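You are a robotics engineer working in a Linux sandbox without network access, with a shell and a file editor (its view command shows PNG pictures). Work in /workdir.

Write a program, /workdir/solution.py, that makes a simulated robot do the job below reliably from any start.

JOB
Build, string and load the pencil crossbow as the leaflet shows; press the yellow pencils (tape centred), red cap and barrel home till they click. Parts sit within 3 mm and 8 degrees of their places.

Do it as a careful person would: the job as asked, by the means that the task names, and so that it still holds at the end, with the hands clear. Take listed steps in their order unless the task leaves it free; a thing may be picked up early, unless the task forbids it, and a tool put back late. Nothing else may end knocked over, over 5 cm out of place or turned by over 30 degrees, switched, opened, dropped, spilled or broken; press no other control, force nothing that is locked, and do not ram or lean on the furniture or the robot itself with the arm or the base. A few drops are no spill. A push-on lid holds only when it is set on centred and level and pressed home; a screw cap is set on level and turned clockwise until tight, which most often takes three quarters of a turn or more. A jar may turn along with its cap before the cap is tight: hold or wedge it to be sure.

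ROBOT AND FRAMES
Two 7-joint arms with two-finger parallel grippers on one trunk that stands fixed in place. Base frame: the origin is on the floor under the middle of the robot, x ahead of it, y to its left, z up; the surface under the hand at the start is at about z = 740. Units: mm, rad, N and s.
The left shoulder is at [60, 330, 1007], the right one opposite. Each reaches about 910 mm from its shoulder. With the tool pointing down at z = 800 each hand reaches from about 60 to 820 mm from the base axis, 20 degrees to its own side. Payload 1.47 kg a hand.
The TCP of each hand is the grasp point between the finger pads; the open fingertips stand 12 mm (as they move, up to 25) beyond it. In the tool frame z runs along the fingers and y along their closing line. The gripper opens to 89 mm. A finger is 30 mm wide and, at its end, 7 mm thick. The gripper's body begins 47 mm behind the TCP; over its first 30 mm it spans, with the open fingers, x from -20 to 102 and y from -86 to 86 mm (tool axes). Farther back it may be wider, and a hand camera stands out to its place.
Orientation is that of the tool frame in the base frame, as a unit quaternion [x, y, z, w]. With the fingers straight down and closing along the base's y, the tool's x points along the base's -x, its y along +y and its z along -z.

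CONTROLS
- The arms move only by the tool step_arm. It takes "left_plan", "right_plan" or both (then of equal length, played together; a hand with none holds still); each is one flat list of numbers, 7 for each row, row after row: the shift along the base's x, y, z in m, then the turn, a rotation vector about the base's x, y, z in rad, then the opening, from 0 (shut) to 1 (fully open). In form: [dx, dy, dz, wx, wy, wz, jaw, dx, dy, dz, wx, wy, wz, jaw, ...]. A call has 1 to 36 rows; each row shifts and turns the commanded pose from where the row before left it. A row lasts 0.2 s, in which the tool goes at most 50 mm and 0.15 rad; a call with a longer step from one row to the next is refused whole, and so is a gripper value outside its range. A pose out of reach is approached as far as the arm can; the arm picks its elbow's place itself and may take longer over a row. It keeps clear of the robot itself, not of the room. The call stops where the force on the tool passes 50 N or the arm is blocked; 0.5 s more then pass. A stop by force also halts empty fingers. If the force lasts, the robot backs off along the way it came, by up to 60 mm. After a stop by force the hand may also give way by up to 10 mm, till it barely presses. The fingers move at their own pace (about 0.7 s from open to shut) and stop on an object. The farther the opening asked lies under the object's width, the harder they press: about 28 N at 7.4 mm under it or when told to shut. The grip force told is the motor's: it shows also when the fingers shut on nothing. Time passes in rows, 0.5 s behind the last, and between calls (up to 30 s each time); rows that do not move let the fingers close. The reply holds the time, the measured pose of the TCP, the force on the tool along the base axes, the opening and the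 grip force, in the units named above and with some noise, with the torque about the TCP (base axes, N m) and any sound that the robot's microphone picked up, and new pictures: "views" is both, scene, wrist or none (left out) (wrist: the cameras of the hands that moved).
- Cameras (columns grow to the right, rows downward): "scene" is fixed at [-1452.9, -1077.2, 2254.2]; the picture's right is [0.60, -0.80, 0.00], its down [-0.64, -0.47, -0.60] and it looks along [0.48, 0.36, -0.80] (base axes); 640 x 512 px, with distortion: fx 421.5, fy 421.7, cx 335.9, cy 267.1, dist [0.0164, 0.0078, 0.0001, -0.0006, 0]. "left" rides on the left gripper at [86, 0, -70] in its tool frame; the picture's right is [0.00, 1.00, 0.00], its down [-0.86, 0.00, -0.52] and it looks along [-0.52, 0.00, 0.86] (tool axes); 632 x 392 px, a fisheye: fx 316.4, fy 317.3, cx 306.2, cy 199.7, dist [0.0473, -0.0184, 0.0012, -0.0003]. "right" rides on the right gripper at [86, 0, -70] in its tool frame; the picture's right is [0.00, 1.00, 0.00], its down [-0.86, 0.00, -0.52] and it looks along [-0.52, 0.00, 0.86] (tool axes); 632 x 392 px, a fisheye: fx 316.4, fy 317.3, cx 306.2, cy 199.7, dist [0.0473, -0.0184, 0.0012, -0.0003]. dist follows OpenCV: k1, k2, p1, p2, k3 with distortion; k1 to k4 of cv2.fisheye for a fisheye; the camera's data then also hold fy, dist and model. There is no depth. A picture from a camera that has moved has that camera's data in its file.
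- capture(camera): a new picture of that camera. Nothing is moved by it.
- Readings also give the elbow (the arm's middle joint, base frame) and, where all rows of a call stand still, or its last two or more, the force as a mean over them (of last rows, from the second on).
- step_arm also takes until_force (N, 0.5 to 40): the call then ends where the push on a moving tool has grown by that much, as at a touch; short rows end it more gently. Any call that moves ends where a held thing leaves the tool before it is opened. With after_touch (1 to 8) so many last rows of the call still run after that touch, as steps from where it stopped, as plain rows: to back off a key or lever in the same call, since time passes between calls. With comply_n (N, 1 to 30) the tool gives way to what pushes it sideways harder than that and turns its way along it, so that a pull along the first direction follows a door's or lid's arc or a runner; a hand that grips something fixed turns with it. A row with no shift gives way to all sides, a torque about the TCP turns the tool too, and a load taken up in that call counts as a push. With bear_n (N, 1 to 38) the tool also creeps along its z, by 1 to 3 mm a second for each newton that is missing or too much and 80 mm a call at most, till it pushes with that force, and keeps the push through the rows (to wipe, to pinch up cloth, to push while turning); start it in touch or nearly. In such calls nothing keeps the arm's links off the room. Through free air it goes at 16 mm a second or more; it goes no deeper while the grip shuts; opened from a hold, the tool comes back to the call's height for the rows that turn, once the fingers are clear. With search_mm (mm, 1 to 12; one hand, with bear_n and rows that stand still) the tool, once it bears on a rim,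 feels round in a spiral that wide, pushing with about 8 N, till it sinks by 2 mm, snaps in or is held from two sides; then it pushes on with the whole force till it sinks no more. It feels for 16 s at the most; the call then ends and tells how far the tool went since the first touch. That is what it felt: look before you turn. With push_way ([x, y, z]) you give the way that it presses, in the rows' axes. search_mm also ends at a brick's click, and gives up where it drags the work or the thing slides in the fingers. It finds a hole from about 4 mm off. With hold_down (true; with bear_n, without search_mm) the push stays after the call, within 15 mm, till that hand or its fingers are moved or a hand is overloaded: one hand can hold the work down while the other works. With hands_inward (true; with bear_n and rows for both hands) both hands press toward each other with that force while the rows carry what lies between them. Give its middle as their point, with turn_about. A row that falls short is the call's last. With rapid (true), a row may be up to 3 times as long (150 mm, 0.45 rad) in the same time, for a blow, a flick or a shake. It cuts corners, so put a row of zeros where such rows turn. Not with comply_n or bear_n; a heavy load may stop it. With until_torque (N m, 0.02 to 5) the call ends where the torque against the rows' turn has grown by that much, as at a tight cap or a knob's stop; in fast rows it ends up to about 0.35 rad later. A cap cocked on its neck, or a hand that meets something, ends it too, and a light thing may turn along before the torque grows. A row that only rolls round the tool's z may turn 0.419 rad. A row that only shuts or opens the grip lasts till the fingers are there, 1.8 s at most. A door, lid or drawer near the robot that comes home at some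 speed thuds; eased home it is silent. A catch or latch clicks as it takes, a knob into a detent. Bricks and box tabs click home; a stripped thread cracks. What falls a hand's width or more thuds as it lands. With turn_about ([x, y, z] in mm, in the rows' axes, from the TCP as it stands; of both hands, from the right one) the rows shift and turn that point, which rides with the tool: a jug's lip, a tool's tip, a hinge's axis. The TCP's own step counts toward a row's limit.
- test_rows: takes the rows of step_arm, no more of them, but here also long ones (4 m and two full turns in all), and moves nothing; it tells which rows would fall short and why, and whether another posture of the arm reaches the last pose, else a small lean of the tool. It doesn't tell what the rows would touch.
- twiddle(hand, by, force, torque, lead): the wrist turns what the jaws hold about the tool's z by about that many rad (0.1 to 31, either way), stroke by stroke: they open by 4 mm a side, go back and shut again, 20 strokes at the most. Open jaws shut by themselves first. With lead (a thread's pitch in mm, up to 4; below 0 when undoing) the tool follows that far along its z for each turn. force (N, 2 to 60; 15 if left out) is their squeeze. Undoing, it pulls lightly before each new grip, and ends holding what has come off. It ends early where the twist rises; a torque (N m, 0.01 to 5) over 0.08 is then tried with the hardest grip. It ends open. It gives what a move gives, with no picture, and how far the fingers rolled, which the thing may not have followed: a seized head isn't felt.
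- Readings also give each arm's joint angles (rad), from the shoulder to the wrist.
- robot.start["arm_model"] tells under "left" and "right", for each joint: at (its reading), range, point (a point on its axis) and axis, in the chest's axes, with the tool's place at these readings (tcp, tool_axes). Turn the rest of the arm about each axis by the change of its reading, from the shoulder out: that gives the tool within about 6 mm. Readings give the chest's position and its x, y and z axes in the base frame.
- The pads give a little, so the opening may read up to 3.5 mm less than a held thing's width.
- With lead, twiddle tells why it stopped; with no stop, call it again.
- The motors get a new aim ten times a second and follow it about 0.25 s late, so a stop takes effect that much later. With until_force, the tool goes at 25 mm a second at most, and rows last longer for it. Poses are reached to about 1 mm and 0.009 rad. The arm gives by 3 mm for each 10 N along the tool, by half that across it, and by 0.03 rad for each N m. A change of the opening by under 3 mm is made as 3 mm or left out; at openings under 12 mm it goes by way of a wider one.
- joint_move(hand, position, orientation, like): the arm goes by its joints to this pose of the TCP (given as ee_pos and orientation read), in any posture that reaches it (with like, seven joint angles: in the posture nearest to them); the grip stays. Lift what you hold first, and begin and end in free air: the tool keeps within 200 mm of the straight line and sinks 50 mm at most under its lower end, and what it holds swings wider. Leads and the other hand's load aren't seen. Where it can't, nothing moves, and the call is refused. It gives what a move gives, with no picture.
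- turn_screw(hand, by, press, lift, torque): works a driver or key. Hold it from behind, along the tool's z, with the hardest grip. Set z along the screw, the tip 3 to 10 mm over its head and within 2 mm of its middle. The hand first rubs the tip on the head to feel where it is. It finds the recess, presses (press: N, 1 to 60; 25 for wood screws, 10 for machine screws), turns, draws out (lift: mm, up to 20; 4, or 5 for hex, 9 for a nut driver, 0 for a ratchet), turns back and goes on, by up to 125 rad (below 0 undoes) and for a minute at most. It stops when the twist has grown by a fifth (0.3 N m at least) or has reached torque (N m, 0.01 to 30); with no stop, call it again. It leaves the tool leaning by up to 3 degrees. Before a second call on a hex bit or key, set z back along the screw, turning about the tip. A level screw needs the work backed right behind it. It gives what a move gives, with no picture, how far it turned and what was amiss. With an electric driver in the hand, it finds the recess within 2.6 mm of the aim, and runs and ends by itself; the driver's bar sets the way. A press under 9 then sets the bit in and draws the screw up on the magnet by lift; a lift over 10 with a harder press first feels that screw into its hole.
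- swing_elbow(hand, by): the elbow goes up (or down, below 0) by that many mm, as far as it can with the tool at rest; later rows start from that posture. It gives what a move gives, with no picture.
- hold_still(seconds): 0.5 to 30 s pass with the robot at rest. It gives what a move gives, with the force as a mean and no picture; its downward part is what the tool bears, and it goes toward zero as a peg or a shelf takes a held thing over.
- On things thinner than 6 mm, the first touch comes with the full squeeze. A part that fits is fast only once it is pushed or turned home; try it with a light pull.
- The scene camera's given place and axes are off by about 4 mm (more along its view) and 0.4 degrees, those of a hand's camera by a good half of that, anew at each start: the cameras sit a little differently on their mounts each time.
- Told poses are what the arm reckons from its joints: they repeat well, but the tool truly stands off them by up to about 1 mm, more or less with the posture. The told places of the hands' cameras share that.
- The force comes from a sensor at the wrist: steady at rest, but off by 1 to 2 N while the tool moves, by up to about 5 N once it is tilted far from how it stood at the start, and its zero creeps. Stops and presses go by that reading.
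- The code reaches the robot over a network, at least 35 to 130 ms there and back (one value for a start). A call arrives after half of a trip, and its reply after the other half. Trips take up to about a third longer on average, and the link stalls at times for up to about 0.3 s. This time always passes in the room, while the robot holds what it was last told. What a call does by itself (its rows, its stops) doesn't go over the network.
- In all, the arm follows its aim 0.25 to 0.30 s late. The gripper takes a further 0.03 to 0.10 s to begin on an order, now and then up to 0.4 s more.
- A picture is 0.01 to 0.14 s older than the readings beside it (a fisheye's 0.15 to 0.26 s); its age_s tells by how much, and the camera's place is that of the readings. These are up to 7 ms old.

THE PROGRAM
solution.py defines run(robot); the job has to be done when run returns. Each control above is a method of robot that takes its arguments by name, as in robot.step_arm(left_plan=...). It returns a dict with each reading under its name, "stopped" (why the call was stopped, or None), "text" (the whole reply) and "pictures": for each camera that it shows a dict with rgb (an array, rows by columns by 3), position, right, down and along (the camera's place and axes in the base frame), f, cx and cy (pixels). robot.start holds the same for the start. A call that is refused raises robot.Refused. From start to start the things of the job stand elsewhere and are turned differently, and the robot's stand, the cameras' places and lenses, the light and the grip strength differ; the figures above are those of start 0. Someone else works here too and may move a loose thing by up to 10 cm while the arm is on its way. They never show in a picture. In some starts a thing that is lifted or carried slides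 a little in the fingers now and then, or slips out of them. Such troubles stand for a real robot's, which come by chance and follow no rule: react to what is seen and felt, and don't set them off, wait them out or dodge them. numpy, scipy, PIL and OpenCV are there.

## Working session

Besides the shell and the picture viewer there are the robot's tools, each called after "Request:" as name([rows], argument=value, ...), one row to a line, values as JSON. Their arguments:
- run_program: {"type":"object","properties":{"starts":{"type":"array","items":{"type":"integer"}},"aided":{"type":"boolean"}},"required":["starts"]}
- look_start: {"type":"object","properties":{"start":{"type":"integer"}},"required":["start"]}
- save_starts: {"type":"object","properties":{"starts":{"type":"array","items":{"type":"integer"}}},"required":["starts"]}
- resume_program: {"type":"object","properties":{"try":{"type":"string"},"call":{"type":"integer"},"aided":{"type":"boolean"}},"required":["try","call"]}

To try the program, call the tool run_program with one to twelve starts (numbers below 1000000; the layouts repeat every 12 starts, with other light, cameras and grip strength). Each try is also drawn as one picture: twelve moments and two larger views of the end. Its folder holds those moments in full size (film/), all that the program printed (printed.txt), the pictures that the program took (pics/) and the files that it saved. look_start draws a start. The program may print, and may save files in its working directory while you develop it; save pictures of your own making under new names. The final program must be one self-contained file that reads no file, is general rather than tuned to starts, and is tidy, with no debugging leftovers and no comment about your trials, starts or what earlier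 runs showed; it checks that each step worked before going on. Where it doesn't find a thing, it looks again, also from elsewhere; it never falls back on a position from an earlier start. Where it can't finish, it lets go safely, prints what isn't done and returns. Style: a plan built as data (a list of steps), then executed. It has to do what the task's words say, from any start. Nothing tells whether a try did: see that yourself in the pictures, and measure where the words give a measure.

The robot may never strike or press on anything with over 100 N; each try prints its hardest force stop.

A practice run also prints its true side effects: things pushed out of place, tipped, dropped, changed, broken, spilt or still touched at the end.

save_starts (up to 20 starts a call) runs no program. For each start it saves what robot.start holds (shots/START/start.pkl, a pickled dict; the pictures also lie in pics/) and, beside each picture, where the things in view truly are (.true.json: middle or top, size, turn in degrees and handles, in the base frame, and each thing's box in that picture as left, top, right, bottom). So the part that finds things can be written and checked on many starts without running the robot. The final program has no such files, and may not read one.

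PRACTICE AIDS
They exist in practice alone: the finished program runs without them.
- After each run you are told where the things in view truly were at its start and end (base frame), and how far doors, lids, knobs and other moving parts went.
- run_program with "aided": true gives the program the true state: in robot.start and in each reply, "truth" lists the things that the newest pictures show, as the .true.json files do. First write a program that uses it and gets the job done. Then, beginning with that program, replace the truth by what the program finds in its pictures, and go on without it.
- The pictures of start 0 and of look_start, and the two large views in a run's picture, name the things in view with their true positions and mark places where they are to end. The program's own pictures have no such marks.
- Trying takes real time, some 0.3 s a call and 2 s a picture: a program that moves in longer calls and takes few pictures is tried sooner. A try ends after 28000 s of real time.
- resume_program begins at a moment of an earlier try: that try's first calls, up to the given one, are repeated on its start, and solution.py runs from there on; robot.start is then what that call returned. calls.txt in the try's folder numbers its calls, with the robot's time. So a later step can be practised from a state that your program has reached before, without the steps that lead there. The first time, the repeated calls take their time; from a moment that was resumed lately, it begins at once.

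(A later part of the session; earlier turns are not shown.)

```bash
cd /workdir && cat src/h_steps.py
```

```text
# ---------------------------------------------------------------- the crossbow as the leaflet shows it

# Each part's kind and its pose on the jig
SEATS = {
    "saddle": ("saddle", shift(0, 0, 48)),
    "first yellow pencil": ("yellow", shift(4.2, 0, 56.6) @ turn(EZ, 90)),
    "second yellow pencil": ("yellow", shift(-4.2, 0, 56.6) @ turn(EZ, 90)),
    "first green pencil": ("green", shift(-64, 4.2, 63.8)),
    "second green pencil": ("green", shift(-64, -4.2, 63.8)),
    "cap": ("cap", shift(0, 0, 62.1)),
    "right band": ("band", shift(0, -53.8, 56.6) @ turn(EZ, 90)),
    "left band": ("band", shift(0, 53.8, 56.6) @ turn(EZ, -90)),
    "peg": ("peg", shift(-141.5, 0, 63.8)),
    "barrel": ("barrel", shift(49.5, 0, 75.6)),
    "right tip": ("tip", shift(0, -79.3, 56.6) @ turn(EZ, 90)),
    "left tip": ("tip", shift(0, 79.3, 56.6) @ turn(EZ, -90)),
    "dart": ("dart", shift(89.5, 0, 75.6)),
}

# How a part slides on: along or against its x, how far from its seat it meets its guides, where and how high
# it can be rested on them to feel their height, where the hand stops, the guides' kind, and the hands that can do it
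Thread = collections.namedtuple("Thread", "sign entry rest rise stop guides hands")
THREADS = {
    "band": Thread(1, 40.8, 24, 9.56, 0, "yellow", ("right",)),
    "tip": Thread(1, 19.7, 6, 10.16, -1.5, "yellow", ("right",)),
    "peg": Thread(1, 22.7, 6, 9.56, -1.5, "green", ("left",)),
    "dart": Thread(-1, 79.7, 75, 5.4, 39, "barrel", HANDS),
}
# Where the fingertips press, on the jig, the heading of their closing line, their opening and the first force tried
Press = collections.namedtuple("Press", "point across opening force")
PRESSES = {
    "first yellow pencil": Press((0, 0, 60.8), 90, 38, 12),
    "second yellow pencil": Press((-14, 0, 60.8), 90, 38, 19),
    "cap": Press((-2.5, 0, 72.5), 0, 0, 27),
    "barrel": Press((32, 0, 79.6), 0, 0, 23),
}
# The parts that still lie unclipped when a part is laid on or beside them
UNDER = {
    "first yellow pencil": ("saddle",),
    "second green pencil": ("first green pencil",),
    "cap": ("first green pencil", "second green pencil"),
}
ON_EDGE = 0.62  # a six-sided pencil that seems to lie higher by more than this does not lie on a flat side


def goal(cell, name):
    return cell.jig() @ SEATS[name][1]


def matched(part, T):
    """A part's pose, taken by that one of its symmetries which is nearest to another pose."""
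    return min((part.T @ S for S in SYMMETRIES[part.kind]), key=lambda U: apart(U, T)[1])


def misplacement(part, T):
    """A part's offset from a pose in that pose's axes, and the angle between them."""
    U = matched(part, T)
    degrees = angle(U[:3, 0], T[:3, 0]) if part.kind in RODS else apart(U, T)[1]
    return apply(inverse(T), U[:3, 3]), degrees


def lined_up(part, T):
    """Whether a part has at most to be pushed along its x to be at a pose."""
    offset, degrees = misplacement(part, T)
    slides = part.kind in RODS or part.kind in THREADS
    return (abs(offset[0]) < (50 if slides else 2) and np.hypot(offset[1], 0.7 * offset[2]) < 2.2
            and degrees < (6 if part.kind in THREADS else 4))


def in_place(part, T, within=2.6):
    return lined_up(part, T) and abs(misplacement(part, T)[0][0]) < within


def engaged(part, T):
    """Whether a part is on the rods that guide it to a pose."""
    thread, offset = THREADS[part.kind], apply(inverse(T), part.spot()[:3, 3]) - anchor(part.kind)
    return np.linalg.norm(offset[1:]) < thread.rise - 1.5 and -15 < -thread.sign * offset[0] < thread.entry


def adopt(cell, name, part):
    """Counts a loose part as built in, for the time being."""
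    cell.loose.remove(part)
    cell.built[name], cell.unverified = Part(part.kind, matched(part, goal(cell, name))), name


def disown(cell, name):
    """Counts a part as loose again."""
    cell.loose.append(cell.built.pop(name))
    return cell.loose[-1]


def examine(cell, arm, name):
    """Finds a part that was built in, at its seat or some way off it along its x. Gives it as it was seen, or None."""
    part = cell.built[name]
    views = cell.inspect(arm, goal(cell, name)[:3, 3], ROD_VIEWS if part.kind in ("yellow", "green") else CHECK_VIEWS)
    if not cell.refit("jig", views):
        raise Failure("the jig is not where it was")
    T, screens = goal(cell, name), cell.bodies([part])
    spread = (3, 1, 1, 0.001 if part.kind in RODS else 0.03, 0.03, 0.03)
    fits = [Part(part.kind, T @ shift(along), spread) for along in (0, misplacement(part, T)[0][0])]
    sweep(fits[1], views, 45 if part.kind in RODS else 10, screens)
    align(fits[1], views, apply(pose(T[:3, :3]), grid(2, 2, 2)), screens, most=None)
    seen = max((judge(fit([seen], views, (4, 3, 2, 1.5), screens, settle=False), views, screens) for seen in fits), key=lambda p: p.merit)
    log("   verify", name, rel(T, seen.T), [round(float(p.score), 2) for p in fits], [round(float(p.merit), 2) for p in fits], TRUTH(seen))
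    if not seen.convincing():
        cell.misses += 1
        return None
    part.T = T @ shift(*misplacement(seen, T)[0][:2]) if lined_up(seen, T) else seen.T
    return seen


def verify(cell, arm, name):
    """Looks whether a part sits in its place, and pushes it there if it has only to go along its x."""
    kind = SEATS[name][0]
    for pushes in range(3):
        seen, T = examine(cell, arm, name), goal(cell, name)
        if not seen:
            break
        if not lined_up(seen, T):
            if kind in THREADS and cell.attempt and engaged(seen, T):
                take_off(cell, name)
            break
        within = (1.5 if kind == "green" else 2.1) + 0.55 * pushes + 0.3 * cell.attempt
        if kind == "yellow" and not pushes and misplacement(seen, T)[0][2] > ON_EDGE and in_place(seen, T, 4):
            arm = shove(cell, name, T @ shift(9))  # sliding to and fro lets it roll onto a side
        elif in_place(seen, T, min(within, 2.6)):
            cell.unverified = None
            return
        elif pushes < 2:
            arm = shove(cell, name, T) if kind in RODS else readjust(cell, name)
    raise Failure(f"the {name} is not in its place")


# ---------------------------------------------------------------- working with shut fingers

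def upright_hand(cell, poses_for, opening, without):
    """The handiest arm and upright tool poses that are free and in reach; poses_for gives them for a turn of the hand."""
    options = []
    for arm, flip in itertools.product(cell.arms.values(), (0, 180)):
        poses = poses_for(flip)
        if all(cell.room(arm, T, opening, 2, without=without, alone=True) > 0.5 and arm.chain.posture(T) is not None for T in poses):
            distance, degrees = apart(arm.tool(), poses[0])
            options.append((effort(arm.hand, np.array(poses))[0].max() + distance / 400 + degrees / 400, arm, poses))
    if not options:
        raise Failure("no hand can get there")
    return min(options, key=lambda option: option[0])[1:]


def shove(cell, name, T):
    """Pushes a rod by its end, with the fingers' edge, along its x to a pose. Gives the arm that did it."""
    part = cell.built[name]
    distance = misplacement(part, T)[0][0]
    end = part.shape.centre[0] + np.sign(distance) * (part.shape.half[0] + 16)
    height = fingertip(0) - (8 if part.kind == "dart" else 3)
    aside = 0 if part.kind in ("dart", "barrel") else 5 * np.sign(apply(inverse(T), cell.jig()[:3, 3])[1])
    stations = [T @ shift(end + distance + 5 * np.sign(distance), -aside, height + up) for up in (30, 0)] + [T @ shift(end, -aside, height)]
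    arm, (above, start, finish) = upright_hand(cell, lambda flip: [S @ turn(EZ, flip) @ DOWN for S in stations], 0, [part])
    cell.travel(arm, above, 0)
    if not arm.move(start, mm=4, until_force=2):
        arm.settle(start)
        back = shift(*T[:3, 0] * np.sign(distance) * 4)
        if abs(distance) < 4 or any(not arm.move(back @ finish, mm=2, until_force=3) for _ in range(4)):
            arm.move(finish, mm=0.6, until_force=2, rest=2)
        log("   shoved", rel(finish, arm.tool()), arm.rig.reply["stopped"] and "touch", arm.force())
        arm.move(back @ arm.tool())
        part.T = T
    arm.lift(APPROACH)
    return arm


def hold_jig(cell, worker, tools):
    """Has the other hand hold the jig down, clear of the worker in all its poses."""
    arm, options = cell.rig.other(worker), []
    in_way = [Body(shape, T) for T in tools for shape in hand_shapes(30)]
    links = worker.chain.links(worker.joints())
    for spot, lean, yaw in itertools.product(lattice((-150, -120, -75, 52), (-68, -50, 50, 68)), (0, 15, 30, 40), range(0, 360, 45)):
        point = apply(cell.jig(), [*spot, JIG_TOP])
        away, inset = point - tools[-1][:3, 3], min(spot[0] + 165, 75 - spot[0]) + 87.5 - abs(spot[1])
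        for toward in (heading(-away), arm.bearing(point))[:1 + bool(lean)]:
            R = leaning(yaw, toward, lean)
            T = shift(*point - np.r_[apply(R, [0, 0, fingertip(0)])[:2], apply(R, fingers(0).corners)[:, 2].min()]) @ R
            cost = 0.5 * effort(arm.hand, T[None])[0][0] + (250 / np.linalg.norm(away)) ** 2 + 70 / inset
            options.append((cost + 4 * sum(np.linalg.norm(T[:3, 3] - failed[:3, 3]) < 40 for failed in cell.spoilt), T))
    best = np.inf, None
    for cost, T in sorted(options, key=lambda option: option[0]):
        if cost >= best[0]:
            break
        room = min(clearance(Body(shape, U), in_way, 60) for U in (raised(T, 30), raised(T, 70)) for shape in hand_shapes(0)[2:])
        cost += ((60 - room) / 15) ** 2
        if room > 15 and cost < best[0] and all(cell.room(arm, raised(T, up), 0, 9, without=[cell.furniture["jig"]] * (up < 9), alone=True) > 8
                                                for up in (-2, 9, 25, 50)):
            postures = [arm.chain.posture(raised(T, up)) for up in (0, 110)]
            if all(joints is not None for joints in postures):
                cost += (max(190 - np.linalg.norm(arm.chain.links(postures[0])[:, None] - links, axis=2).min(), 0) / 25) ** 2
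                cost += 3 * ramp(postures[0][3], 2.85, 3.0) + 2 * (postures[0][5] < 0)
                best = min(best, (cost, T), key=lambda option: option[0])
    T = best[1]
    if T is None:
        raise Failure("there is no room to hold the jig")
    log("   hold", round(best[0], 1), apply(inverse(cell.jig()) @ T, [0, 0, 24.6]), stance(T))
    cell.holder = arm
    cell.spoilt.append(T)
    cell.travel(arm, raised(T, 30), 0)
    arm.move(raised(T, 5), mm=5, until_force=3)
    if not arm.move(raised(T, -5), mm=1, until_force=3):
        raise Failure("the holding hand did not find the jig")
    # Pushing straight down, the arm would also push the jig away from its shoulder.
    way = unit(0.55 * unit((SHOULDER[arm.hand] - T[:3, 3]) * [1, 1, 0]) - EZ)
    arm.play(arm.still(8), bear_n=min(19 + 5 * cell.attempt, 30), hold_down=True, push_way=way.tolist())
    cell.spoilt.pop()
    log("   held", rel(T, arm.tool()), arm.force())


def free_jig(cell):
    arm = cell.holder
    if arm:
        arm.lift(45)
        cell.park(arm)
        cell.holder = None


# ---------------------------------------------------------------- the steps

def open_seat(cell, name):
    """The seat of a part that is laid in from above. A rod may be dropped the last few millimetres."""
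    return Seat([goal(cell, name)], HANDS, 11 * (SEATS[name][0] in RODS), 0)


def supported(cell, arm, name):
    """Whether the unclipped parts under a part are in their places. Those that are not count as loose again."""
    for below in UNDER.get(name, ()):
        if below in cell.built and not (examine(cell, arm, below) and in_place(cell.built[below], goal(cell, below))):
            disown(cell, below)
    return all(below in cell.built for below in UNDER.get(name, ()))


def lay(cell, name):
    """Lays a part into its seat from above. After a mishap, what belongs under it is put right first."""
    kind = SEATS[name][0]
    part = cell.locate(kind, HANDS, goal(cell, name)[:3, 3])
    arm = cell.handiest(part.middle())
    if cell.attempt and not supported(cell, arm, name):
        if gap(part, Part(kind, goal(cell, name)), 15) < 15:
            restage(cell, part, open_seat(cell, name))
        for below in [below for below in UNDER[name] if below not in cell.built]:
            lay(cell, below)
        part = cell.locate(kind, HANDS, goal(cell, name)[:3, 3])
    if not lined_up(part, goal(cell, name)) or cell.attempt == 4:
        choice = fetch(cell, part, open_seat(cell, name))
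        arm = choice.arm
        carry_over(cell, arm, raised(goal(cell, name), max(choice.drop + 12, 18)))
        sight_load(cell, arm)
        T = raised(goal(cell, name), choice.drop)
        if cell.room(arm, raised(holding(arm, T), 3), arm.width) < 0 or not arm.reaches([holding(arm, T)]):
            raise Failure(f"the {name} has slid too far in the fingers")
        cell.clicks = cell.rig.clicks
        lower(cell, arm, T)
        if (arm.tool() - holding(arm, T))[2, 3] > 3.5 + cell.attempt:
            raise Failure(f"the {name} does not go down into its seat")
        part = let_go(cell, arm)
        part.T = goal(cell, name)
    adopt(cell, name, part)
    verify(cell, arm, name)
    if not supported(cell, arm, name):
        disown(cell, name)
        raise Failure(f"what belongs under the {name} has moved")


def push_home(cell, name):
    """Presses on a part with the fingertips, harder and harder until it clicks. Gives the arm that did it."""
    point, across, opening, force = PRESSES[name]
    aside, clicks = (inverse(cell.jig()) @ cell.built[name].T - SEATS[name][1])[0, 3], cell.rig.clicks
    top = cell.jig() @ shift(*point) @ shift(aside, 0, fingertip(opening))
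    arm, (above, near) = upright_hand(cell, lambda flip: [raised(top, up) @ turn(EZ, across + 90 + flip) @ DOWN for up in (22, 4)], opening, [])
    cell.travel(arm, above, opening)
    if not arm.move(near, mm=5, until_force=3):
        arm.settle(near)
        arm.move(raised(near, -9), mm=1, until_force=3)
    for push in np.minimum(force + np.array([0, 7, 14]), 38):
        if cell.rig.clicks > clicks:
            break
        arm.move(raised(near, -30), mm=0.8, until_force=float(push))
        log("   pressed", push, rel(raised(near, -4), arm.tool()), arm.force(), cell.rig.clicks - clicks)
    arm.lift(APPROACH)
    return arm


def press(cell, name):
    """Presses a part home, unless it has clicked as it was laid."""
    if name not in cell.built:
        lay(cell, name)
    arm = push_home(cell, name) if cell.rig.clicks == cell.clicks else cell.handiest(goal(cell, name)[:3, 3])
    if cell.rig.clicks == cell.clicks:
        disown(cell, name)
        raise Failure(f"the {name} did not click")
    if not examine(cell, arm, name):
        raise Failure(f"the {name} was not made out")
    cell.clicks = cell.rig.clicks


def refasten(cell):
    """Presses the cap and the barrel home again, after a clip was heard to come undone."""
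    for name in [name for name in ("cap", "barrel") if name in cell.built and cell.rig.undone]:
        if not examine(cell, push_home(cell, name), name) or not lined_up(cell.built[name], goal(cell, name)):
            raise Failure(f"the {name} has come undone")
    cell.rig.undone = 0


def out_from(T, thread, distance, up=0.0):
    """The pose of a part that is still some way from its seat on its guides."""
    return raised(T @ shift(-thread.sign * distance), up)


def on_guides(cell, name, thread, view, screens):
    """A part's seat, moved sideways and turned onto the rods that guide it as the view shows them."""
    known = [part for part in cell.built.values() if part.kind == thread.guides]
    guides = [Part(part.kind, part.T, (1, 0.4, 0.02, 1e-4, 1e-4, 0.004)) for part in known]
    fit(guides, [view], (3, 2, 1.5), cell.bodies(known) + screens, settle=False)
    local = np.array([inverse(goal(cell, name)) @ guide.T for guide in guides])
    slopes = local[:, 1, 0] / local[:, 0, 0]
    aside = np.mean(local[:, 1, 3] - slopes * local[:, 0, 3])
    log("   guides", round(aside, 2), np.degrees(slopes), [round(float(g.score), 2) for g in guides])
    return goal(cell, name) @ shift(y=aside) @ turn(EZ, np.degrees(slopes.mean()))


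def slide(cell, arm, T, thread):
    """Pushes the load along its guides step by step, giving way sideways. Gives how far it stays from its seat."""
    rest, axes = arm.feel(), T[:3, :3] * [thread.sign, 1, 1]
    for _ in range(60):
        cell.check_load(arm)
        short, aside, _ = (T - arm.tool() @ arm.load.T)[:3, 3] @ axes
        force = (arm.force() - rest) @ axes
        log("      slide", rel(T, arm.tool() @ arm.load.T), "F", force, "M", arm.read("ft_torque") @ axes)
        entering = short > thread.entry - 4
        most = 2.5 if thread.sign < 0 else 5 if short < 1.5 else (5 if entering else 9) + 4 * min(cell.attempt, 3)
        if short < thread.stop + 0.3 or -force[0] > most or abs(aside) > 3.5:
            break
        step = 1.0 if entering or short < 2.5 else min(4, 1 + (thread.entry - short) / 6, short - 1.6)
        give = np.where(np.abs(force[1:]) > 0.4, force[1:] * [0.12, 0.2], 0)
        arm.play([arm.row(np.r_[axes @ [min(step, short - thread.stop), *give], 0, 0, 0])] + arm.still(3))
    return short


def finish_slide(cell, arm, name, thread):
    """Makes up for what the jig has given way."""
    if thread.sign > 0 and cell.refit("jig", [arm.look()], [arm.load], reach=6):
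        T = goal(cell, name)
        if (T - arm.tool() @ arm.load.T)[:3, 3] @ T[:3, 0] > 0.8:
            slide(cell, arm, T, thread)


def enter(cell, arm, name, thread):
    """Feels the guides' height with the load, then slides it onto them."""
    view = sight_load(cell, arm)
    T = on_guides(cell, name, thread, view, [arm.load])
    resting = out_from(T, thread, thread.rest, thread.rise)
    if min(cell.room(arm, holding(arm, U), arm.width) for U in (resting, out_from(T, thread, thread.stop))) < -0.5:
        raise Failure(f"the {name} has slid too far in the fingers")
    arm.settle(holding(arm, raised(resting, 4)))
    touched = arm.move(holding(arm, raised(resting, -5)), mm=0.5, until_force=1 if thread.sign < 0 else 1.5)
    cell.check_load(arm)
    felt = (resting - arm.tool() @ arm.load.T)[2, 3]
    log("   touch", rel(resting, arm.tool() @ arm.load.T), bool(touched))
    if not touched:
        raise Failure(f"the {name} did not meet its guides")
    arm.load.T = arm.load.T @ shift(z=felt)
    arm.lift(3)
    arm.move(holding(arm, out_from(T, thread, thread.entry + 4, thread.rise + 3)), mm=8)
    for aside, up in ((0, 0), (0, 0.7), (0, -0.7), (0.8, 0), (-0.8, 0), (0, 1.4), (0, -1.4), (1.5, 0), (-1.5, 0)):
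        start = holding(arm, out_from(T, thread, thread.entry + 3, up) @ shift(y=aside))
        arm.move(start, mm=6, until_force=4)
        arm.settle(start, 0.15)
        depth = thread.entry - slide(cell, arm, T, thread)
        if depth > 13:
            return finish_slide(cell, arm, name, thread)
        log("   jammed", aside, up)
        arm.move(shift(*-(5 + max(depth, 0)) * thread.sign * T[:3, 0]) @ arm.tool(), mm=3, rest=1)
        if depth > 4.5:
            break
    arm.lift(APPROACH)
    raise Failure(f"the {name} does not go on")


def stations(cell, name):
    """The poses of a part resting on its guides, before their ends, and where the hand leaves it."""
    thread = THREADS[SEATS[name][0]]
    return [out_from(goal(cell, name), thread, *at) for at in ((thread.rest, thread.rise), (thread.entry + 4, 0), (max(thread.stop, 0), 0))]


def mount(cell, name, part, bring=None):
    """Takes a loose part, has it brought to the jig, and slides it onto its guides. Gives the arm that did it."""
    thread, poses = THREADS[part.kind], stations(cell, name)
    if engaged(part, goal(cell, name)):
        adopt(cell, name, part)
        return cell.handiest(part.middle(), thread.hands)
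    arm = fetch(cell, part, Seat(poses, thread.hands, 0, 0)).arm
    if bring:
        bring(arm, raised(poses[0], 9))
    else:
        carry_over(cell, arm, raised(poses[0], 9))
    if thread.sign > 0:
        hold_jig(cell, arm, [holding(arm, T) for T in [raised(poses[2], APPROACH)] + poses[1:]])
    enter(cell, arm, name, thread)
    adopt(cell, name, let_go(cell, arm))
    free_jig(cell)
    return arm


def grip_on_guides(cell, name):
    """Grips a sleeve where it sits on its pencils, and has the jig held."""
    part, T = disown(cell, name), goal(cell, name)
    thread = THREADS[part.kind]
    part.T = out_from(T, thread, -misplacement(part, T)[0][0])
    poses = [part.T] + stations(cell, name)[1:]
    choice = choose(cell, part, [Seat(poses, thread.hands, 0, 0)], grips(part.kind, True), [np.eye(4)])
    if choice is None:
        raise Failure(f"the {name} can't be gripped where it sits")
    pick(cell, choice, lift=0)
    hold_jig(cell, choice.arm, [U @ choice.grip.tool for U in [raised(T, APPROACH)] + poses])
    return choice.arm


def readjust(cell, name):
    """Slides a sleeve along its pencils into its place. Gives the arm that did it."""
    arm, T = grip_on_guides(cell, name), goal(cell, name)
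    if apply(inverse(T) @ arm.tool(), arm.load.T[:3, 3])[0] < 0:
        slide(cell, arm, T, THREADS[arm.load.kind])
    else:
        arm.move(holding(arm, T), mm=1, until_force=8, rest=2)
    adopt(cell, name, let_go(cell, arm))
    free_jig(cell)
    return arm


def thread_on(cell, name):
    """Slides a band or the peg onto its pair of pencils while the other hand holds the jig."""
    kind = SEATS[name][0]
    verify(cell, mount(cell, name, cell.locate(kind, THREADS[kind].hands, goal(cell, name)[:3, 3])), name)


def ready(cell, part, way):
    """Whether a tip stands where it was left, with its string leaving it that way."""
    left_there = cell.combed is not None and np.linalg.norm(part.middle() - cell.combed) < 15
    return left_there and upright(part) and abs(wrap(string_way(part, twin(cell, part)) - way)) < 28


def straighten(cell, name):
    """Gets a tip to stand with its string running straight from its shut end. Gives that tip, or one that is on the bow."""
    for _ in range(4):
        part = cell.locate("tip", HANDS, goal(cell, name)[:3, 3] if cell.combed is None else cell.combed)
        if engaged(part, goal(cell, name)):
            return part
        other = cell.locate("tip", HANDS, part.middle(), besides=part)
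        if ready(cell, part, 172):
            return part
        comb(cell, take_anyhow(cell, [part, other]))
    raise Failure("the tips did not come to stand with their string straight")


def first_tip(cell, name):
    """Slides one tip onto the bow, and leaves the other standing on the jig."""
    def bring(arm, T):
        stand_twin(cell, arm, T, apply(cell.jig(), LANDING))
        carry_slowly(cell, arm, [pose(T[:3, :3], apply(cell.jig(), [-40, -95, 125])), T])

    part, cell.combed = straighten(cell, name), None
    verify(cell, mount(cell, name, part, bring), name)


def take_off(cell, name):
    """Draws a part off its guides again, and sets it down."""
    arm = grip_on_guides(cell, name)
    arm.move(holding(arm, stations(cell, name)[1]), mm=2, until_force=15)
    arm.lift(APPROACH, until_force=6)
    free_jig(cell)
    cell.combed = None
    empty_hands(cell)


def second_tip(cell, name):
    """Turns the waiting tip to face the first, and slides it onto the bow. Where it has fallen, the stringing begins anew."""
    for _ in range(4):
        if "right tip" not in cell.built:
            first_tip(cell, "right tip")
        part = cell.locate("tip", HANDS, goal(cell, name)[:3, 3])
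        if engaged(part, goal(cell, name)) or ready(cell, part, 0):
            cell.combed = None
            return verify(cell, mount(cell, name, part, lambda arm, T: lead(cell, arm, (97,), 22, T)), name)
        arm = upright(part) and take_by_pin(cell, part)
        set_waiting(cell, arm) if arm else take_off(cell, "right tip")
    raise Failure("the second tip did not come to face the first")


def string_shows(cell, view):
    """How clearly the string stands out from the red cap, on the straight line from tip to tip."""
    line = np.linspace(*[apply(cell.built[name].T, RING) for name in ("right tip", "left tip")], 85)[37:48]
    across = np.arange(-5, 5.1, 0.25)[:, None, None] * cell.jig()[:3, 0]
    red = sample(colour_map(view, "red"), view.project(line + across)).mean(1)
    log("      string", red[::2].round(1))
    return min(red[:8].max(), red[-8:].max()) - red[8:-8].min()


def check_string(cell, name):
    """Looks whether the string runs straight. If it is caught somewhere, the second tip comes off to be put on anew."""
    if name not in cell.built:
        second_tip(cell, name)
    middle = apply(cell.jig(), [0, 0, 72])
    for _ in range(3):
        views = cell.inspect(cell.handiest(middle, ("right",)), middle, CHECK_VIEWS)
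        if not cell.refit("jig", views):
            raise Failure("the jig is not where it was")
        if max(string_shows(cell, view) for view in views) > 0.25:
            return
        cell.misses += 1
    take_off(cell, name)
    raise Failure("the string does not run straight")


def load(cell, name):
    """Slides the dart's shaft into the barrel, and pushes its head home."""
    arm = mount(cell, name, cell.locate("dart", HANDS, goal(cell, name)[:3, 3]))
    if misplacement(cell.built[name], goal(cell, name))[0][0] > 2:
        arm = shove(cell, name, goal(cell, name))
    verify(cell, arm, name)


def confirm(cell, name):
    """Looks at a sleeve once more, and slides it back if later work has moved it. A tip in its way comes off for that."""
    tip = {"right band": "right tip", "left band": "left tip"}.get(name)
    for needed in filter(None, (name, tip)):
        if needed not in cell.built:
            {"right tip": first_tip, "left tip": second_tip}.get(needed, thread_on)(cell, needed)
    arm = cell.handiest(goal(cell, name)[:3, 3], ("right",))
    for _ in range(2):
        if not examine(cell, arm, name):
            raise Failure(f"the {name} was not made out")
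        if in_place(cell.built[name], goal(cell, name)):
            return
        cell.misses += 1
    if tip:
        take_off(cell, tip)
    verify(cell, arm, name)
    raise Failure(f"the {name} had moved out of its place")


PLAN = [
    (lay, "saddle"),
    (lay, "first yellow pencil"), (press, "first yellow pencil"),
    (lay, "second yellow pencil"), (press, "second yellow pencil"),
    (lay, "first green pencil"), (lay, "second green pencil"),
    (lay, "cap"), (press, "cap"),
    (thread_on, "right band"), (thread_on, "left band"),
    (thread_on, "peg"),
    (straighten, "right tip"),
    (lay, "barrel"), (press, "barrel"),
    (first_tip, "right tip"), (confirm, "right band"),
    (second_tip, "left tip"), (confirm, "left band"), (check_string, "left tip"),
    (load, "dart"),
    (confirm, "right tip"), (confirm, "peg"),
]
ATTEMPTS = 7


# ---------------------------------------------------------------- carrying out the plan

def put_away(cell, arm):
    """Sets the load down where it can be taken again."""
    if arm.load.kind == "tip":
        return comb(cell, arm) if twin(cell, arm.load) in cell.loose else set_waiting(cell, arm)
    R = arm.tool() @ arm.load.T
    poses = [resting_on(arm.load.kind, turn(EZ, yaw) @ R, place) for place in free_places(cell, arm.load)
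             for yaw in (0, 45, -45, 90, -90, 135, -135, 180)]
    poses = [T for T in poses if arm.chain.posture(holding(arm, T)) is not None] or poses
    set_down(cell, arm, max(poses, key=lambda T: round(cell.room(arm, holding(arm, raised(T, 6)), arm.width + RELEASE, 5, arm.load))))


def empty_hands(cell):
    """Lets go of the jig, and sets down what a hand still holds: at worst, on whatever is under it."""
    for arm in cell.arms.values():
        held = arm.load and arm.load.kind in THREADS and Part(arm.load.kind, arm.tool() @ arm.load.T)
        if held and any(engaged(held, goal(cell, name)) for name, (kind, _) in SEATS.items() if kind == held.kind):
            let_go(cell, arm)
    free_jig(cell)
    for arm in cell.arms.values():
        try:
            cell.check_load(arm)
            if arm.load:
                arm.lift(25, until_force=6)
                put_away(cell, arm)
        except Failure:
            if arm.load:
                arm.move(raised(arm.tool(), TABLE + fingertip(arm.width) - arm.tool()[2, 3]), mm=4, until_force=2)
                let_go(cell, arm)


def perform(cell, action, name):
    """Tries a step until it has worked. Gives the last trouble if it never did."""
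    trouble, cell.misses = None, 0
    for cell.attempt in range(ATTEMPTS):
        try:
            log("STEP", action.__name__, name, cell.attempt, cell.rig.reply["clock"])
            empty_hands(cell)
            if not cell.surveys or cell.attempt in (3, 5) or "jig" in str(trouble):
                cell.survey()
            refasten(cell)
            action(cell, name)
            return None
        except (Failure, cell.rig.robot.Refused) as failure:
            log("FAILURE", failure, WHERE())
            trouble = failure
            if cell.unverified in cell.built:
                disown(cell, cell.unverified)
    return trouble


def stand_back(cell):
    for finish in (empty_hands, lambda c: c.park(c.arms["left"]), lambda c: c.park(c.arms["right"])):
        try:
            finish(cell)
        except (Failure, cell.rig.robot.Refused) as failure:
            print("While standing back:", failure)


def run(robot):
    cell = Cell(robot, [kind for kind, _ in SEATS.values()])
    for number, (action, name) in enumerate(PLAN):
        trouble = perform(cell, action, name)
        if trouble:
            print(f"Stopped because {trouble}. Not done:", "; ".join(f"{a.__name__} {n}" for a, n in PLAN[number:]))
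            break
    else:
        print("The crossbow is built, strung and loaded.")
    stand_back(cell)
```

```bash
cd /workdir && cat src/g_grasp.py
```

```text
# ---------------------------------------------------------------- choosing a grip

# Pairs of faces to grip by: their middle, the axis across them, their distance and their half sizes.
# A part is built in only by the pairs that close along its y.
FACES = {
    "saddle": [((0, 0, 9.75), 1, 28, (14, 0, 9.75))],
    "cap": [((0, 0, 4.6), 1, 34.2, (17.1, 0, 4.6)), ((19.05, 0, 7.55), 0, 72.3, (0, 7.4, 3))],
    "band": [((0, 0, 0), 1, 21.8, (7.1, 0, 6.1)), ((0, 0, 0), 0, 14.2, (0, 10.9, 6.1))],
    "peg": [((0, 0, 0), 1, 21.7, (12.8, 0, 6.1)), ((-8.25, 0, 12.25), 0, 71.9, (0, 4.65, 8.5))],
    "tip": [((0, 0, 0), 1, 23, (11.5, 0, 6.7)), ((0, 0, 0), 0, 23, (0, 11.5, 6.7)), ((5, 0, 0), 2, 13.4, (6, 11.5, 0))],
    "yellow": [((x, 0, 0), 1, 8, (12, 0, 1.5)) for x in (-72, 72, -75, 75, -58, 58, 0)],
    "green": [((x, 0, 0), 1, 8, (12, 0, 1.5)) for x in (15, 8, 22, -50, -72)],
    "barrel": [((x, 0, 0), 1, 8, (12, 0, 1.5)) for x in (0, 3, 25)],
    "dart": [((-19, 0, 0), 1, 3, (12, 0, 1))],
}
# A point that the camera should see ahead of the fingers, and the cost of a grip that hides it
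WATCHED = {"yellow": ((0, 0, 0), 1.5), "dart": ((-75, 0, 0), 5)}
MOST_LEAN = 62
APPROACH = 35.0
RELEASE = 6.0
SQUASH = {"tip": 0.35}  # the share of its width by which a part may give in a grip

Grip = collections.namedtuple("Grip", "tool width cost")
# The poses that a part has to be held in, the last being where it is let go, from at most `drop` above it.
Seat = collections.namedtuple("Seat", "poses hands drop cost")
Choice = collections.namedtuple("Choice", "cost arm part T grip opening seat drop")


@functools.lru_cache(None)
def grips(kind, final):
    """Tool poses in a part's frame. They cost more the less of the faces the pads cover."""
    found = []
    depths = (5, 4, 3.5, 3, 2.3) if kind in RODS else (7, 5.5, 4, 2.5, 1, -0.5, -2, -4)
    sides = (0,) if kind in RODS + ("saddle",) else (0, 3, -3, 6, -6, 10, -10)
    for rank, (centre, axis, width, half) in enumerate(FACES[kind]):
        if final and axis != 1:
            continue
        y, end = np.eye(3)[axis], fingertip(width)
        face = centre + np.unique(grid(1, 1, 1, step=0.25) * half, axis=0)
        for sign, pitch in itertools.product((1, -1), np.arange(0, 360, 7.5)):
            z = apply(turn(y, pitch), EX if axis == 2 else -EZ)
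            base = pose(np.c_[np.cross(sign * y, z), sign * y, z], centre)
            local = apply(inverse(base), face)
            point, unseen = WATCHED.get(kind, (centre, 0))
            unseen *= apply(inverse(base), point)[0] < -20 and final
            for depth, side in itertools.product(depths, sides):
                covered = np.mean((np.abs(local[:, 0] - side) < 14.2) & (local[:, 2] < depth - 1.2))
                if covered > 0.3:
                    cost = 2.5 * (1 - covered) + 0.04 * abs(side) + 0.1 * rank + (5 - depth) / width * (kind in RODS)
                    found.append(Grip(base @ shift(side, 0, depth - end), width, cost + unseen))
    return found


def release_opening(width):
    return max(width + RELEASE, 14.0)


def effort(hand, tools, drop=0.0):
    """How awkward each of many tool poses is for a hand, and how far its last joint is turned in them."""
    lean = np.degrees(np.arccos(np.clip(-tools[:, 2, 2], -1, 1)))
    wrist = tools[:, :3, 3] - WRIST * tools[:, :3, 2] - SHOULDER[hand]
    stretch, roll = np.linalg.norm(wrist, axis=1), wrap(heading(tools[:, :3, 0].T) - heading(wrist.T))
    cost = (lean / 25) ** 2 + (np.maximum(stretch - 660, 0) / 55) ** 2 + ramp(np.abs(roll), 145, 165)
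    lowest = (tools[:, 2, :3] @ palm(30).corners.T).min(1) + tools[:, 2, 3] + drop
    return np.where((lean > MOST_LEAN) | (stretch > REACH) | (lowest < TABLE), np.inf, cost), roll


def choose(cell, part, seats, options, symmetries=None, usable=lambda index: True):
    """The best hand and grip with which to take a part and bring it to one of the seats, or None."""
    tools, widths, costs = (np.array(column) for column in zip(*options))
    poses = [part.T @ S for S in symmetries or SYMMETRIES[part.kind]]
    ranked = []
    for h, hand in enumerate(HANDS):
        for p, T in enumerate(poses):
            taking, roll = effort(hand, T @ tools)
            for failed in cell.spoilt:
                taking += 2 * (np.abs((T @ tools - failed)[:, :3] * [30, 30, 30, 1]).max((1, 2)) < 4)
            index = np.flatnonzero(taking < np.inf)
            for s, seat in enumerate(seats):
                if hand in seat.hands:
                    placing, last_roll = effort(hand, seat.poses[-1] @ tools[index], seat.drop)
                    turning = np.abs(last_roll - roll[index]) / (120 if part.kind == "tip" else 400)
                    total = costs[index] + taking[index] + 1.5 * placing + turning + seat.cost
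                    ranked.append(np.c_[total, np.tile([h, p, s], (len(index), 1)), index][total < np.inf])
    ranked = np.vstack(ranked + [np.zeros((0, 5))])

    @functools.lru_cache(None)
    def take(h, p, g):
        """The further cost of the opening and the room at the part, and that opening."""
        arm, T = cell.arms[HANDS[h]], raised(poses[p] @ tools[g], 1.5 * (part.kind in RODS))
        best = None
        for extra, play in ((0, 11), (0.3, 7), (0.8, 4.5)):
            opening = min(max(widths[g] + play, 14), FULL_OPENING)
            room = cell.room(arm, T, opening, 3, alone=True)
            if room > 1 and all(cell.room(arm, T @ shift(z=-back), opening, 3, alone=True) > 1 for back in (12, 24, APPROACH)):
                best = min(best or (np.inf,), (extra + 0.3 * (3 - room), opening))
            if room >= 3:
                break
        if best and cell.room(arm, T, widths[g], 3, without=[part], alone=True) > 1.6 * (part.kind in RODS):
            if all(arm.chain.posture(U) is not None for U in (T, T @ shift(z=-APPROACH))):
                return best
        return None

    @functools.lru_cache(None)
    def put(h, s, g):
        """The further cost of the drop and the room at the seat, and that drop."""
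        arm, held = cell.arms[HANDS[h]], [T @ tools[g] for T in seats[s].poses]
        for drop in np.arange(0, seats[s].drop + 0.1):
            room = 3
            for T in held[::-1]:
                room = cell.room(arm, raised(T, drop), release_opening(widths[g]), room, without=[part], alone=True) if room > 0 else room
            if room > (0.3 if drop else 1):
                if all(arm.chain.posture(T) is not None for T in held + [raised(held[0], 30)]):
                    return 0.25 * drop + 0.3 * (3 - room) * (drop == 0), drop
                break
        return None

    best = None
    for cost, *indices in ranked[np.argsort(ranked[:, 0])]:
        if best and cost > best.cost - 0.05 or put.cache_info().currsize > 2500:
            break
        h, p, s, g = map(int, indices)
        if take(h, p, g) and put(h, s, g):
            cost += take(h, p, g)[0] + put(h, s, g)[0]
            if (best is None or cost < best.cost) and usable(s):
                best = Choice(cost, cell.arms[HANDS[h]], part, poses[p], options[g], take(h, p, g)[1], seats[s], put(h, s, g)[1])
    log("   choose", part.kind, len(options), len(ranked), take.cache_info().currsize, put.cache_info().currsize, DESCRIBE(best))
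    return best


# ---------------------------------------------------------------- taking and letting go

def last_look(cell, arm, part, T):
    """How far sideways a part lies from the pose at which it is about to be gripped."""
    view, screens = arm.look(), cell.bodies([part])
    seen, rod = Part(part.kind, T, (1, 1, 1, 0.003, 0.003, 0.003)), part.kind in RODS
    align(seen, [view], apply(pose(T[:3, :3]), grid(0, 4, 0)) if rod else grid(4, 4, 0), screens, most=None)
    for _ in range(2):
        fit([seen], [view], (3, 2, 1.5), screens, settle=False)
        ray = seen.middle() - view.eye()
        seen.T = shift(*ray * (T - seen.T)[2, 3] / ray[2]) @ seen.T
    offset = (seen.T - T)[:3, 3]
    log("   last look", rel(T, seen.T), round(seen.score, 2), round(part.score, 2))
    if seen.score < 0.5 * part.score or np.linalg.norm(offset) > 5:
        raise Failure(f"the {part.kind} is not where it was")
    return offset - rod * T[:3, 0] * (offset @ T[:3, 0])


def pick(cell, choice, lift=30):
    """Grips a part, after a last look at it, and lifts it."""
    arm, part, grip = choice.arm, choice.part, choice.grip
    cell.travel(arm, choice.T @ grip.tool @ shift(z=-APPROACH), choice.opening)
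    target = shift(*last_look(cell, arm, part, choice.T)) @ choice.T @ grip.tool
    if not arm.move(target @ shift(z=-9), mm=5, until_force=3):
        arm.move(target, mm=1.5, until_force=3, rest=1)
    short = inverse(target) @ arm.tool()
    if short[2, 3] > -2.2:
        arm.settle(target @ shift(z=min(short[2, 3], 0) * bool(arm.rig.reply["stopped"])), 0.35)
        arm.set_jaw(0)
    log("   picked", rel(target, arm.tool()), "opening", arm.opening(), "width", grip.width, "force", arm.force())
    play = min(2.5, grip.width / 2)
    if arm.jaw or not -max(play, SQUASH.get(part.kind, 0) * grip.width) < arm.opening() - grip.width < play:
        cell.spoilt.append(target)
        arm.set_jaw(choice.opening)
        arm.move(target @ shift(z=-APPROACH), mm=10)
        raise Failure(f"the fingers did not get hold of the {part.kind}")
    miss = (inverse(arm.tool()) @ target)[:3, 3]
    arm.load, arm.width = Part(part.kind, shift(miss[0], 0, miss[2]) @ inverse(grip.tool), hand=arm.hand), grip.width
    cell.loose.remove(part)
    if lift:
        start = arm.tool()
        stopped = arm.move(raised(start, 12), mm=3, until_force=6)
        cell.check_load(arm)
        if stopped and arm.tool()[2, 3] < start[2, 3] + 8:
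            arm.move(start, mm=3)
            let_go(cell, arm)
            raise Failure(f"the {part.kind} is stuck")
        arm.lift(lift - 12)
        cell.check_load(arm)


def let_go(cell, arm):
    """Opens the fingers a little and draws them up. Gives the part, where it was left."""
    cell.check_load(arm)
    part, arm.load = Part(arm.load.kind, arm.tool() @ arm.load.T), None
    cell.loose.append(part)
    arm.set_jaw(release_opening(arm.width))
    arm.lift(APPROACH)
    return part


def holding(arm, T):
    """The tool pose that puts the load at a pose."""
    return T @ inverse(arm.load.T)


def carry_over(cell, arm, T):
    """Brings the load to a pose from above."""
    target = holding(arm, T)
    cell.travel(arm, lifted(arm.hand, target, target[2, 3] + 25))
    arm.move(target, mm=9, rest=2)
    cell.check_load(arm)


def sight_load(cell, arm):
    """Finds the jig, and how the load sits in the fingers, in one picture. Gives that view."""
    view, load = arm.look(), arm.load
    if not cell.refit("jig", [view], [load]) and not cell.refit("jig", [view], [load], reach=12):
        raise Failure("the jig is not where it was")
    steady = Part(load.kind, load.T, (0.8, 0.15, 0.25, 0.002, 0.004, 0.002), arm.hand)
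    if load.kind not in RODS:
        align(steady, [view], grid(2, 0, 0, step=0.25), most=None)
    fit([steady], [view], (3, 2, 1.5), settle=False)
    pivot, slid = shift(z=fingertip(arm.width) - 5), []
    for pitch in (0, 5, -5, 11, -11, 18, -18, 26, -26):
        slid.append(Part(load.kind, pivot @ turn(EY, pitch) @ inverse(pivot) @ load.T, (3, 0.15, 1.5, 0.002, 0.05, 0.002), arm.hand))
        slid[-1].agreement = align(slid[-1], [view], grid(10, 0, 8) + [0, 0, 3], most=None)
    slid = [fit([part], [view], (4, 3, 2, 1.5), settle=False) for part in sorted(slid, key=lambda part: -part.agreement)[:3]]
    for part in slid:
        distance, degrees = apart(pivot, part.T @ inverse(load.T) @ pivot)
        part.merit = part.score - 0.015 * distance - 0.005 * degrees
    slid = max(slid, key=lambda part: part.merit)
    log("   in hand", rel(load.T, steady.T), round(steady.score, 2), "slid", rel(load.T, slid.T), round(slid.score, 2), TRUTH(Part(load.kind, arm.tool() @ steady.T)))
    best = slid if slid.merit > steady.score + 0.09 else steady
    if best.score < 0.9 * LEAST_SCORE["peg" if load.kind in RODS else load.kind]:
        raise Failure(f"the {load.kind} does not sit in the fingers as it should")
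    arm.load = best
    return view


def lower(cell, arm, T, below=1.0):
    """Sets the load down gently at a pose, or on whatever it meets before."""
    target = holding(arm, T)
    if not arm.move(raised(target, 7), mm=3, until_force=4):
        arm.settle(raised(target, 7))
        arm.move(raised(target, -below), mm=1, until_force=2)
    log("   lowered", rel(T, arm.tool() @ arm.load.T), arm.rig.reply["stopped"] and "touch")
    cell.check_load(arm)


# ---------------------------------------------------------------- setting a part down to take it anew

def free_places(cell, part):
    """Two places on the tray with room around them, the better first."""
    tray = cell.furniture["tray"]
    places = apply(tray.T, grid(60, 90, 0, step=15) + [0, 0, BOARD])
    things = [apply(b.T, b.shape.skin) for b in cell.loose if b is not part]
    things = np.vstack(things + [apply(tray.T, np.vstack(tray.shape.pieces[1:]))])
    room = np.linalg.norm(places[:, None, :2] - things[:, :2], axis=2).min(1)
    stretch = np.linalg.norm(places[:, None, :2] - [s[:2] for s in SHOULDER.values()], axis=2).max(1)
    places = places[np.argsort(0.1 * stretch - np.minimum(room, 80))]
    return [places[0], next(place for place in places if np.linalg.norm(place - places[0]) > 70)]


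def resting_on(kind, R, place):
    """The pose of a part that touches a level top, with its middle over a place."""
    R = pose(R[:3, :3])
    return shift(*place - np.r_[apply(R, SHAPES[kind].centre)[:2], apply(R, SHAPES[kind].corners)[:, 2].min()]) @ R


def staging_seats(cell, part):
    """Seats from which a part could be taken better: upright, about to fall upright, or at least nearer to upright."""
    tilt = min(angle(part.T[:3, :3] @ S[:3, 2], EZ) for S in SYMMETRIES[part.kind])
    stands = [(np.eye(4), 0)] + [(turn(axis, a), 1 + (a / 14) ** 2) for axis in (EX, EY) for a in (-27, -14, 14, 27) if tilt > 40]
    stands += [(R, 25) for R in resting_attitudes(part.kind) if 40 < angle(R[:3, 2], EZ) < tilt - 30 and part.kind not in RODS]
    seats = []
    for (rank, place), (R, cost), yaw in itertools.product(enumerate(free_places(cell, part)), stands, range(0, 360, 30)):
        T = resting_on(part.kind, turn(EZ, yaw) @ R, place)
        if clearance(Part(part.kind, raised(T, 4)), cell.bodies([part]), 3) >= 3:
            seats.append(Seat([T], HANDS, 0, cost + 0.3 * rank))
    return seats


def set_down(cell, arm, T):
    carry_over(cell, arm, raised(T, 15))
    lower(cell, arm, T, 3)
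    return let_go(cell, arm)


def restage(cell, part, seat):
    """Moves a part to where it can be taken for its seat."""
    @functools.lru_cache(None)
    def leads_on(index):
        T = seats[index].poses[0]
        if seats[index].cost > 20:
            return True
        foot = np.r_[apply(T, part.shape.centre)[:2], Part(part.kind, T).heights()[0]]
        staged = Part(part.kind, resting_on(part.kind, turn(EZ, heading(T[:3, 0])), foot))
        cell.loose[cell.loose.index(part)] = staged
        onward = choose(cell, staged, [seat], grips(part.kind, True))
        cell.loose[cell.loose.index(staged)] = part
        return onward is not None and onward.cost < 5

    seats = staging_seats(cell, part)
    choice = choose(cell, part, seats, grips(part.kind, False), usable=leads_on)
    if choice is None:
        cell.misses += 1
        raise Failure(f"the {part.kind} can't be gripped as it lies")
    pick(cell, choice)
    return set_down(cell, choice.arm, choice.seat.poses[0])


def fetch(cell, part, seat):
    """Takes a loose part with a grip that suits its seat, setting it down on the way if need be."""
    for attempt in range(5):
        choice = choose(cell, part, [seat], grips(part.kind, True))
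        if choice and (choice.cost < 6 + 2 * attempt or part.kind == "tip"):
            pick(cell, choice)
            return choice
        if part.kind == "tip":
            break
        part = cell.locate(part.kind, seat.hands, restage(cell, part, seat).middle())
    raise Failure(f"no grip on the {part.kind} suits its seat")


# ---------------------------------------------------------------- the tips and their string
#
# A string that is pinched against a tip's side ends up wound round the bow. So a tip is only taken for building in
# where it stands with the string running straight out between the fingers.

RING = np.array([-5.45, 0, 18.8])
STRING = 150.0  # from ring to ring when it is straight but not stretched
HANG = 170.0  # from the ring of a held tip down to the foot of the one that hangs from it
LANDING, WAITING = (-78, -58, JIG_TOP), (-133, -63, JIG_TOP)  # where the second tip stands on the jig, at first and turned


def twin(cell, part):
    other = next((other for other in cell.bodies([part]) if other.kind == "tip"), None)
    if other is None:
        raise Failure("the other tip was not found")
    return other


def upright(part):
    return angle(part.T[:3, 2], EZ) < 20


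def ring_at(R, point):
    """The pose of a tip whose ring is at a point."""
    return pose(R[:3, :3], point - R[:3, :3] @ RING)


def string_way(part, other):
    """The heading of the straight line to the other tip, counted from a tip's mouth."""
    return heading(apply(inverse(part.T) @ other.T, RING) - RING)


def arc(centre, bearings, slope, length):
    """Points round a centre, from bearing to bearing, at a slope above it."""
    legs = [np.linspace(a, a + wrap(b - a), 2 + int(abs(wrap(b - a)) / 25)) for a, b in zip(bearings, bearings[1:])]
    return [centre + apply(turn(EZ, b) @ turn(EY, -slope), [length, 0, 0]) for b in np.concatenate(legs)]


def carry_slowly(cell, arm, poses):
    """Carries the load through poses along straight legs, so that the string is led."""
    path = [lifted(arm.hand, holding(arm, T), 0) for T in poses[:-1]] + [holding(arm, poses[-1])]
    if not cell.follow(arm, path, 4, mm=14, rad=0.09):
        turned = lifted(arm.hand, pose(path[0][:3, :3], arm.tool()[:3, 3]), arm.tool()[2, 3] + 20)
        joints = arm.chain.posture(turned)
        if joints is None or not arm.swing(turned, joints) or not cell.follow(arm, path, 2, mm=14, rad=0.09):
            raise Failure("the string can't be led that way")


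def lead(cell, arm, bearings, slope, T):
    """Leads the held tip round the mounted one to a pose, facing it, with the string straight and above the work."""
    anchor = apply(twin(cell, arm.load).T, RING)
    bearings = [heading(apply(arm.tool() @ arm.load.T, RING) - anchor)] + [heading(cell.jig()[:3, 0]) + b for b in bearings]
    carry_slowly(cell, arm, [ring_at(turn(EZ, heading(anchor - p)), p) for p in arc(anchor, bearings, slope, STRING - 3)] + [T])


def stand_twin(cell, arm, R, place):
    """Lets the loose tip hang from the held one, which rights it and frees its string, and stands it on a place."""
    other, held = twin(cell, arm.load), arm.tool() @ arm.load.T
    ring, high = apply(other.T, RING), TABLE + 95 + HANG
    rising = [np.r_[apply(held, RING)[:2], max(ring[2] + 75, held[2, 3] + 25)], ring + 120 * EZ, np.r_[ring[:2], high]]
    rising += 20 * unit((place - ring) * [1, 1, 0])
    above = lifted(arm.hand, holding(arm, ring_at(R, np.r_[place[:2], high])), 0) @ arm.load.T
    carry_slowly(cell, arm, [ring_at(held, point) for point in rising] + [above])
    other.T = ring_at(np.eye(4), place + 25.5 * EZ)
    arm.play(arm.still(12))
    arm.move(holding(arm, ring_at(R, place + (HANG - 25) * EZ)), mm=6, rest=2)
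    cell.check_load(arm)
    return other


def spread_out(cell, arm, R, place):
    """Lays the held tip down well away from the loose one, however short that one hangs."""
    way = unit(arm.tool()[:3, 0] * [1, 1, 0])
    T = resting_on("tip", R, place - 70 * way)
    carry_slowly(cell, arm, [ring_at(R, place + 50 * way + HANG * EZ), raised(T, 40)])
    lower(cell, arm, T, 3)
    twin(cell, let_go(cell, arm)).T = resting_on("tip", np.eye(4), place + 20 * way)
    cell.combed = None


def comb(cell, arm):
    """Stands the loose tip on the tray, and lays the held one down behind its shut end."""
    R, place = arm.tool() @ arm.load.T, apply(cell.furniture["tray"].T, [0, 0, BOARD])
    other, yaw, views = stand_twin(cell, arm, R, place), stance(arm.tool())[6], []
    for bearings in ((yaw - 60, yaw - 60), (yaw - 60, yaw + 60)):
        carry_slowly(cell, arm, [ring_at(R, point) for point in arc(apply(other.T, RING), bearings, 62, 120)])
        views.append(arm.look())
    found = cell.make_out(other, views, 45)
    log("   stood", found and (found.middle() - place, round(angle(found.T[:3, 2], EZ)), round(heading(found.T[:3, 0])), round(found.score, 2), TRUTH(found)))
    if found is None or not upright(found) or found.heights()[0] > place[2] + 5:
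        return spread_out(cell, arm, R, place)
    other.T, behind = found.T, heading(found.T[:3, 0]) + 172
    ring = apply(other.T, RING)
    T = resting_on("tip", R, np.r_[arc(ring, (behind, behind), 0, 95)[0][:2], place[2]])
    points = arc(ring, (yaw + 60, behind), 62, 125) + arc(ring, (behind, behind), 35, 122)
    carry_slowly(cell, arm, [ring_at(R, point) for point in points] + [raised(T, 40)])
    lower(cell, arm, T, 3)
    let_go(cell, arm)
    cell.combed = other.middle()


def waiting_pose(cell, part):
    """The second tip's pose on the jig, facing the mounted one."""
    place = apply(cell.jig(), WAITING)
    return resting_on("tip", turn(EZ, heading(apply(twin(cell, part).T, RING) - place)), place)


def set_waiting(cell, arm):
    """Stands the second tip on the jig, having drawn the string off the shut end of the first."""
    T = waiting_pose(cell, arm.load)
    lead(cell, arm, (190, 171), 30, raised(T, 15))
    lower(cell, arm, T, 3)
    cell.combed = let_go(cell, arm).middle()


def pin_grips(part, other):
    """Grips on an upright tip's pin, with which it can be turned while its string passes under the fingertips."""
    grasp = shift(RING[0], 0, 14) @ turn(EZ, string_way(part, other))
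    leans = [(0, 0)] + [(toward, 10) for toward in range(0, 360, 60)]
    return [Grip(grasp @ leaning(yaw, *lean) @ shift(z=-fingertip(6)), 6.2, abs(np.sin(np.radians(yaw))))
            for yaw in range(0, 360, 15) for lean in leans]


def take_by_pin(cell, part):
    choice = choose(cell, part, [Seat([waiting_pose(cell, part)], HANDS, 0, 0)], pin_grips(part, twin(cell, part)))
    if choice:
        pick(cell, choice, 55)
    return choice and choice.arm


def take_anyhow(cell, parts):
    """Takes whichever of the loose tips is the easier to hold over the tray as it lies, if possible clear of its string."""
    place, choices = apply(cell.furniture["tray"].T, [0, 0, BOARD + 25]), []
    for part, other in (parts, parts[::-1]):
        string = unit(apply(inverse(part.T) @ other.T, RING) - RING)
        options = [grip._replace(cost=grip.cost + 1 + abs(grip.tool[:3, 1] @ string)) for grip in grips("tip", False)]
        options += pin_grips(part, other) * bool(upright(part))
        choices.append(choose(cell, part, [Seat([resting_on("tip", part.T, place)], HANDS, 0, 0)], options))
    choice = min(filter(None, choices), key=lambda c: c.cost, default=None)
    if choice is None:
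        cell.misses += 1
        raise Failure("neither tip can be gripped as it lies")
    pick(cell, choice)
    return choice.arm
```

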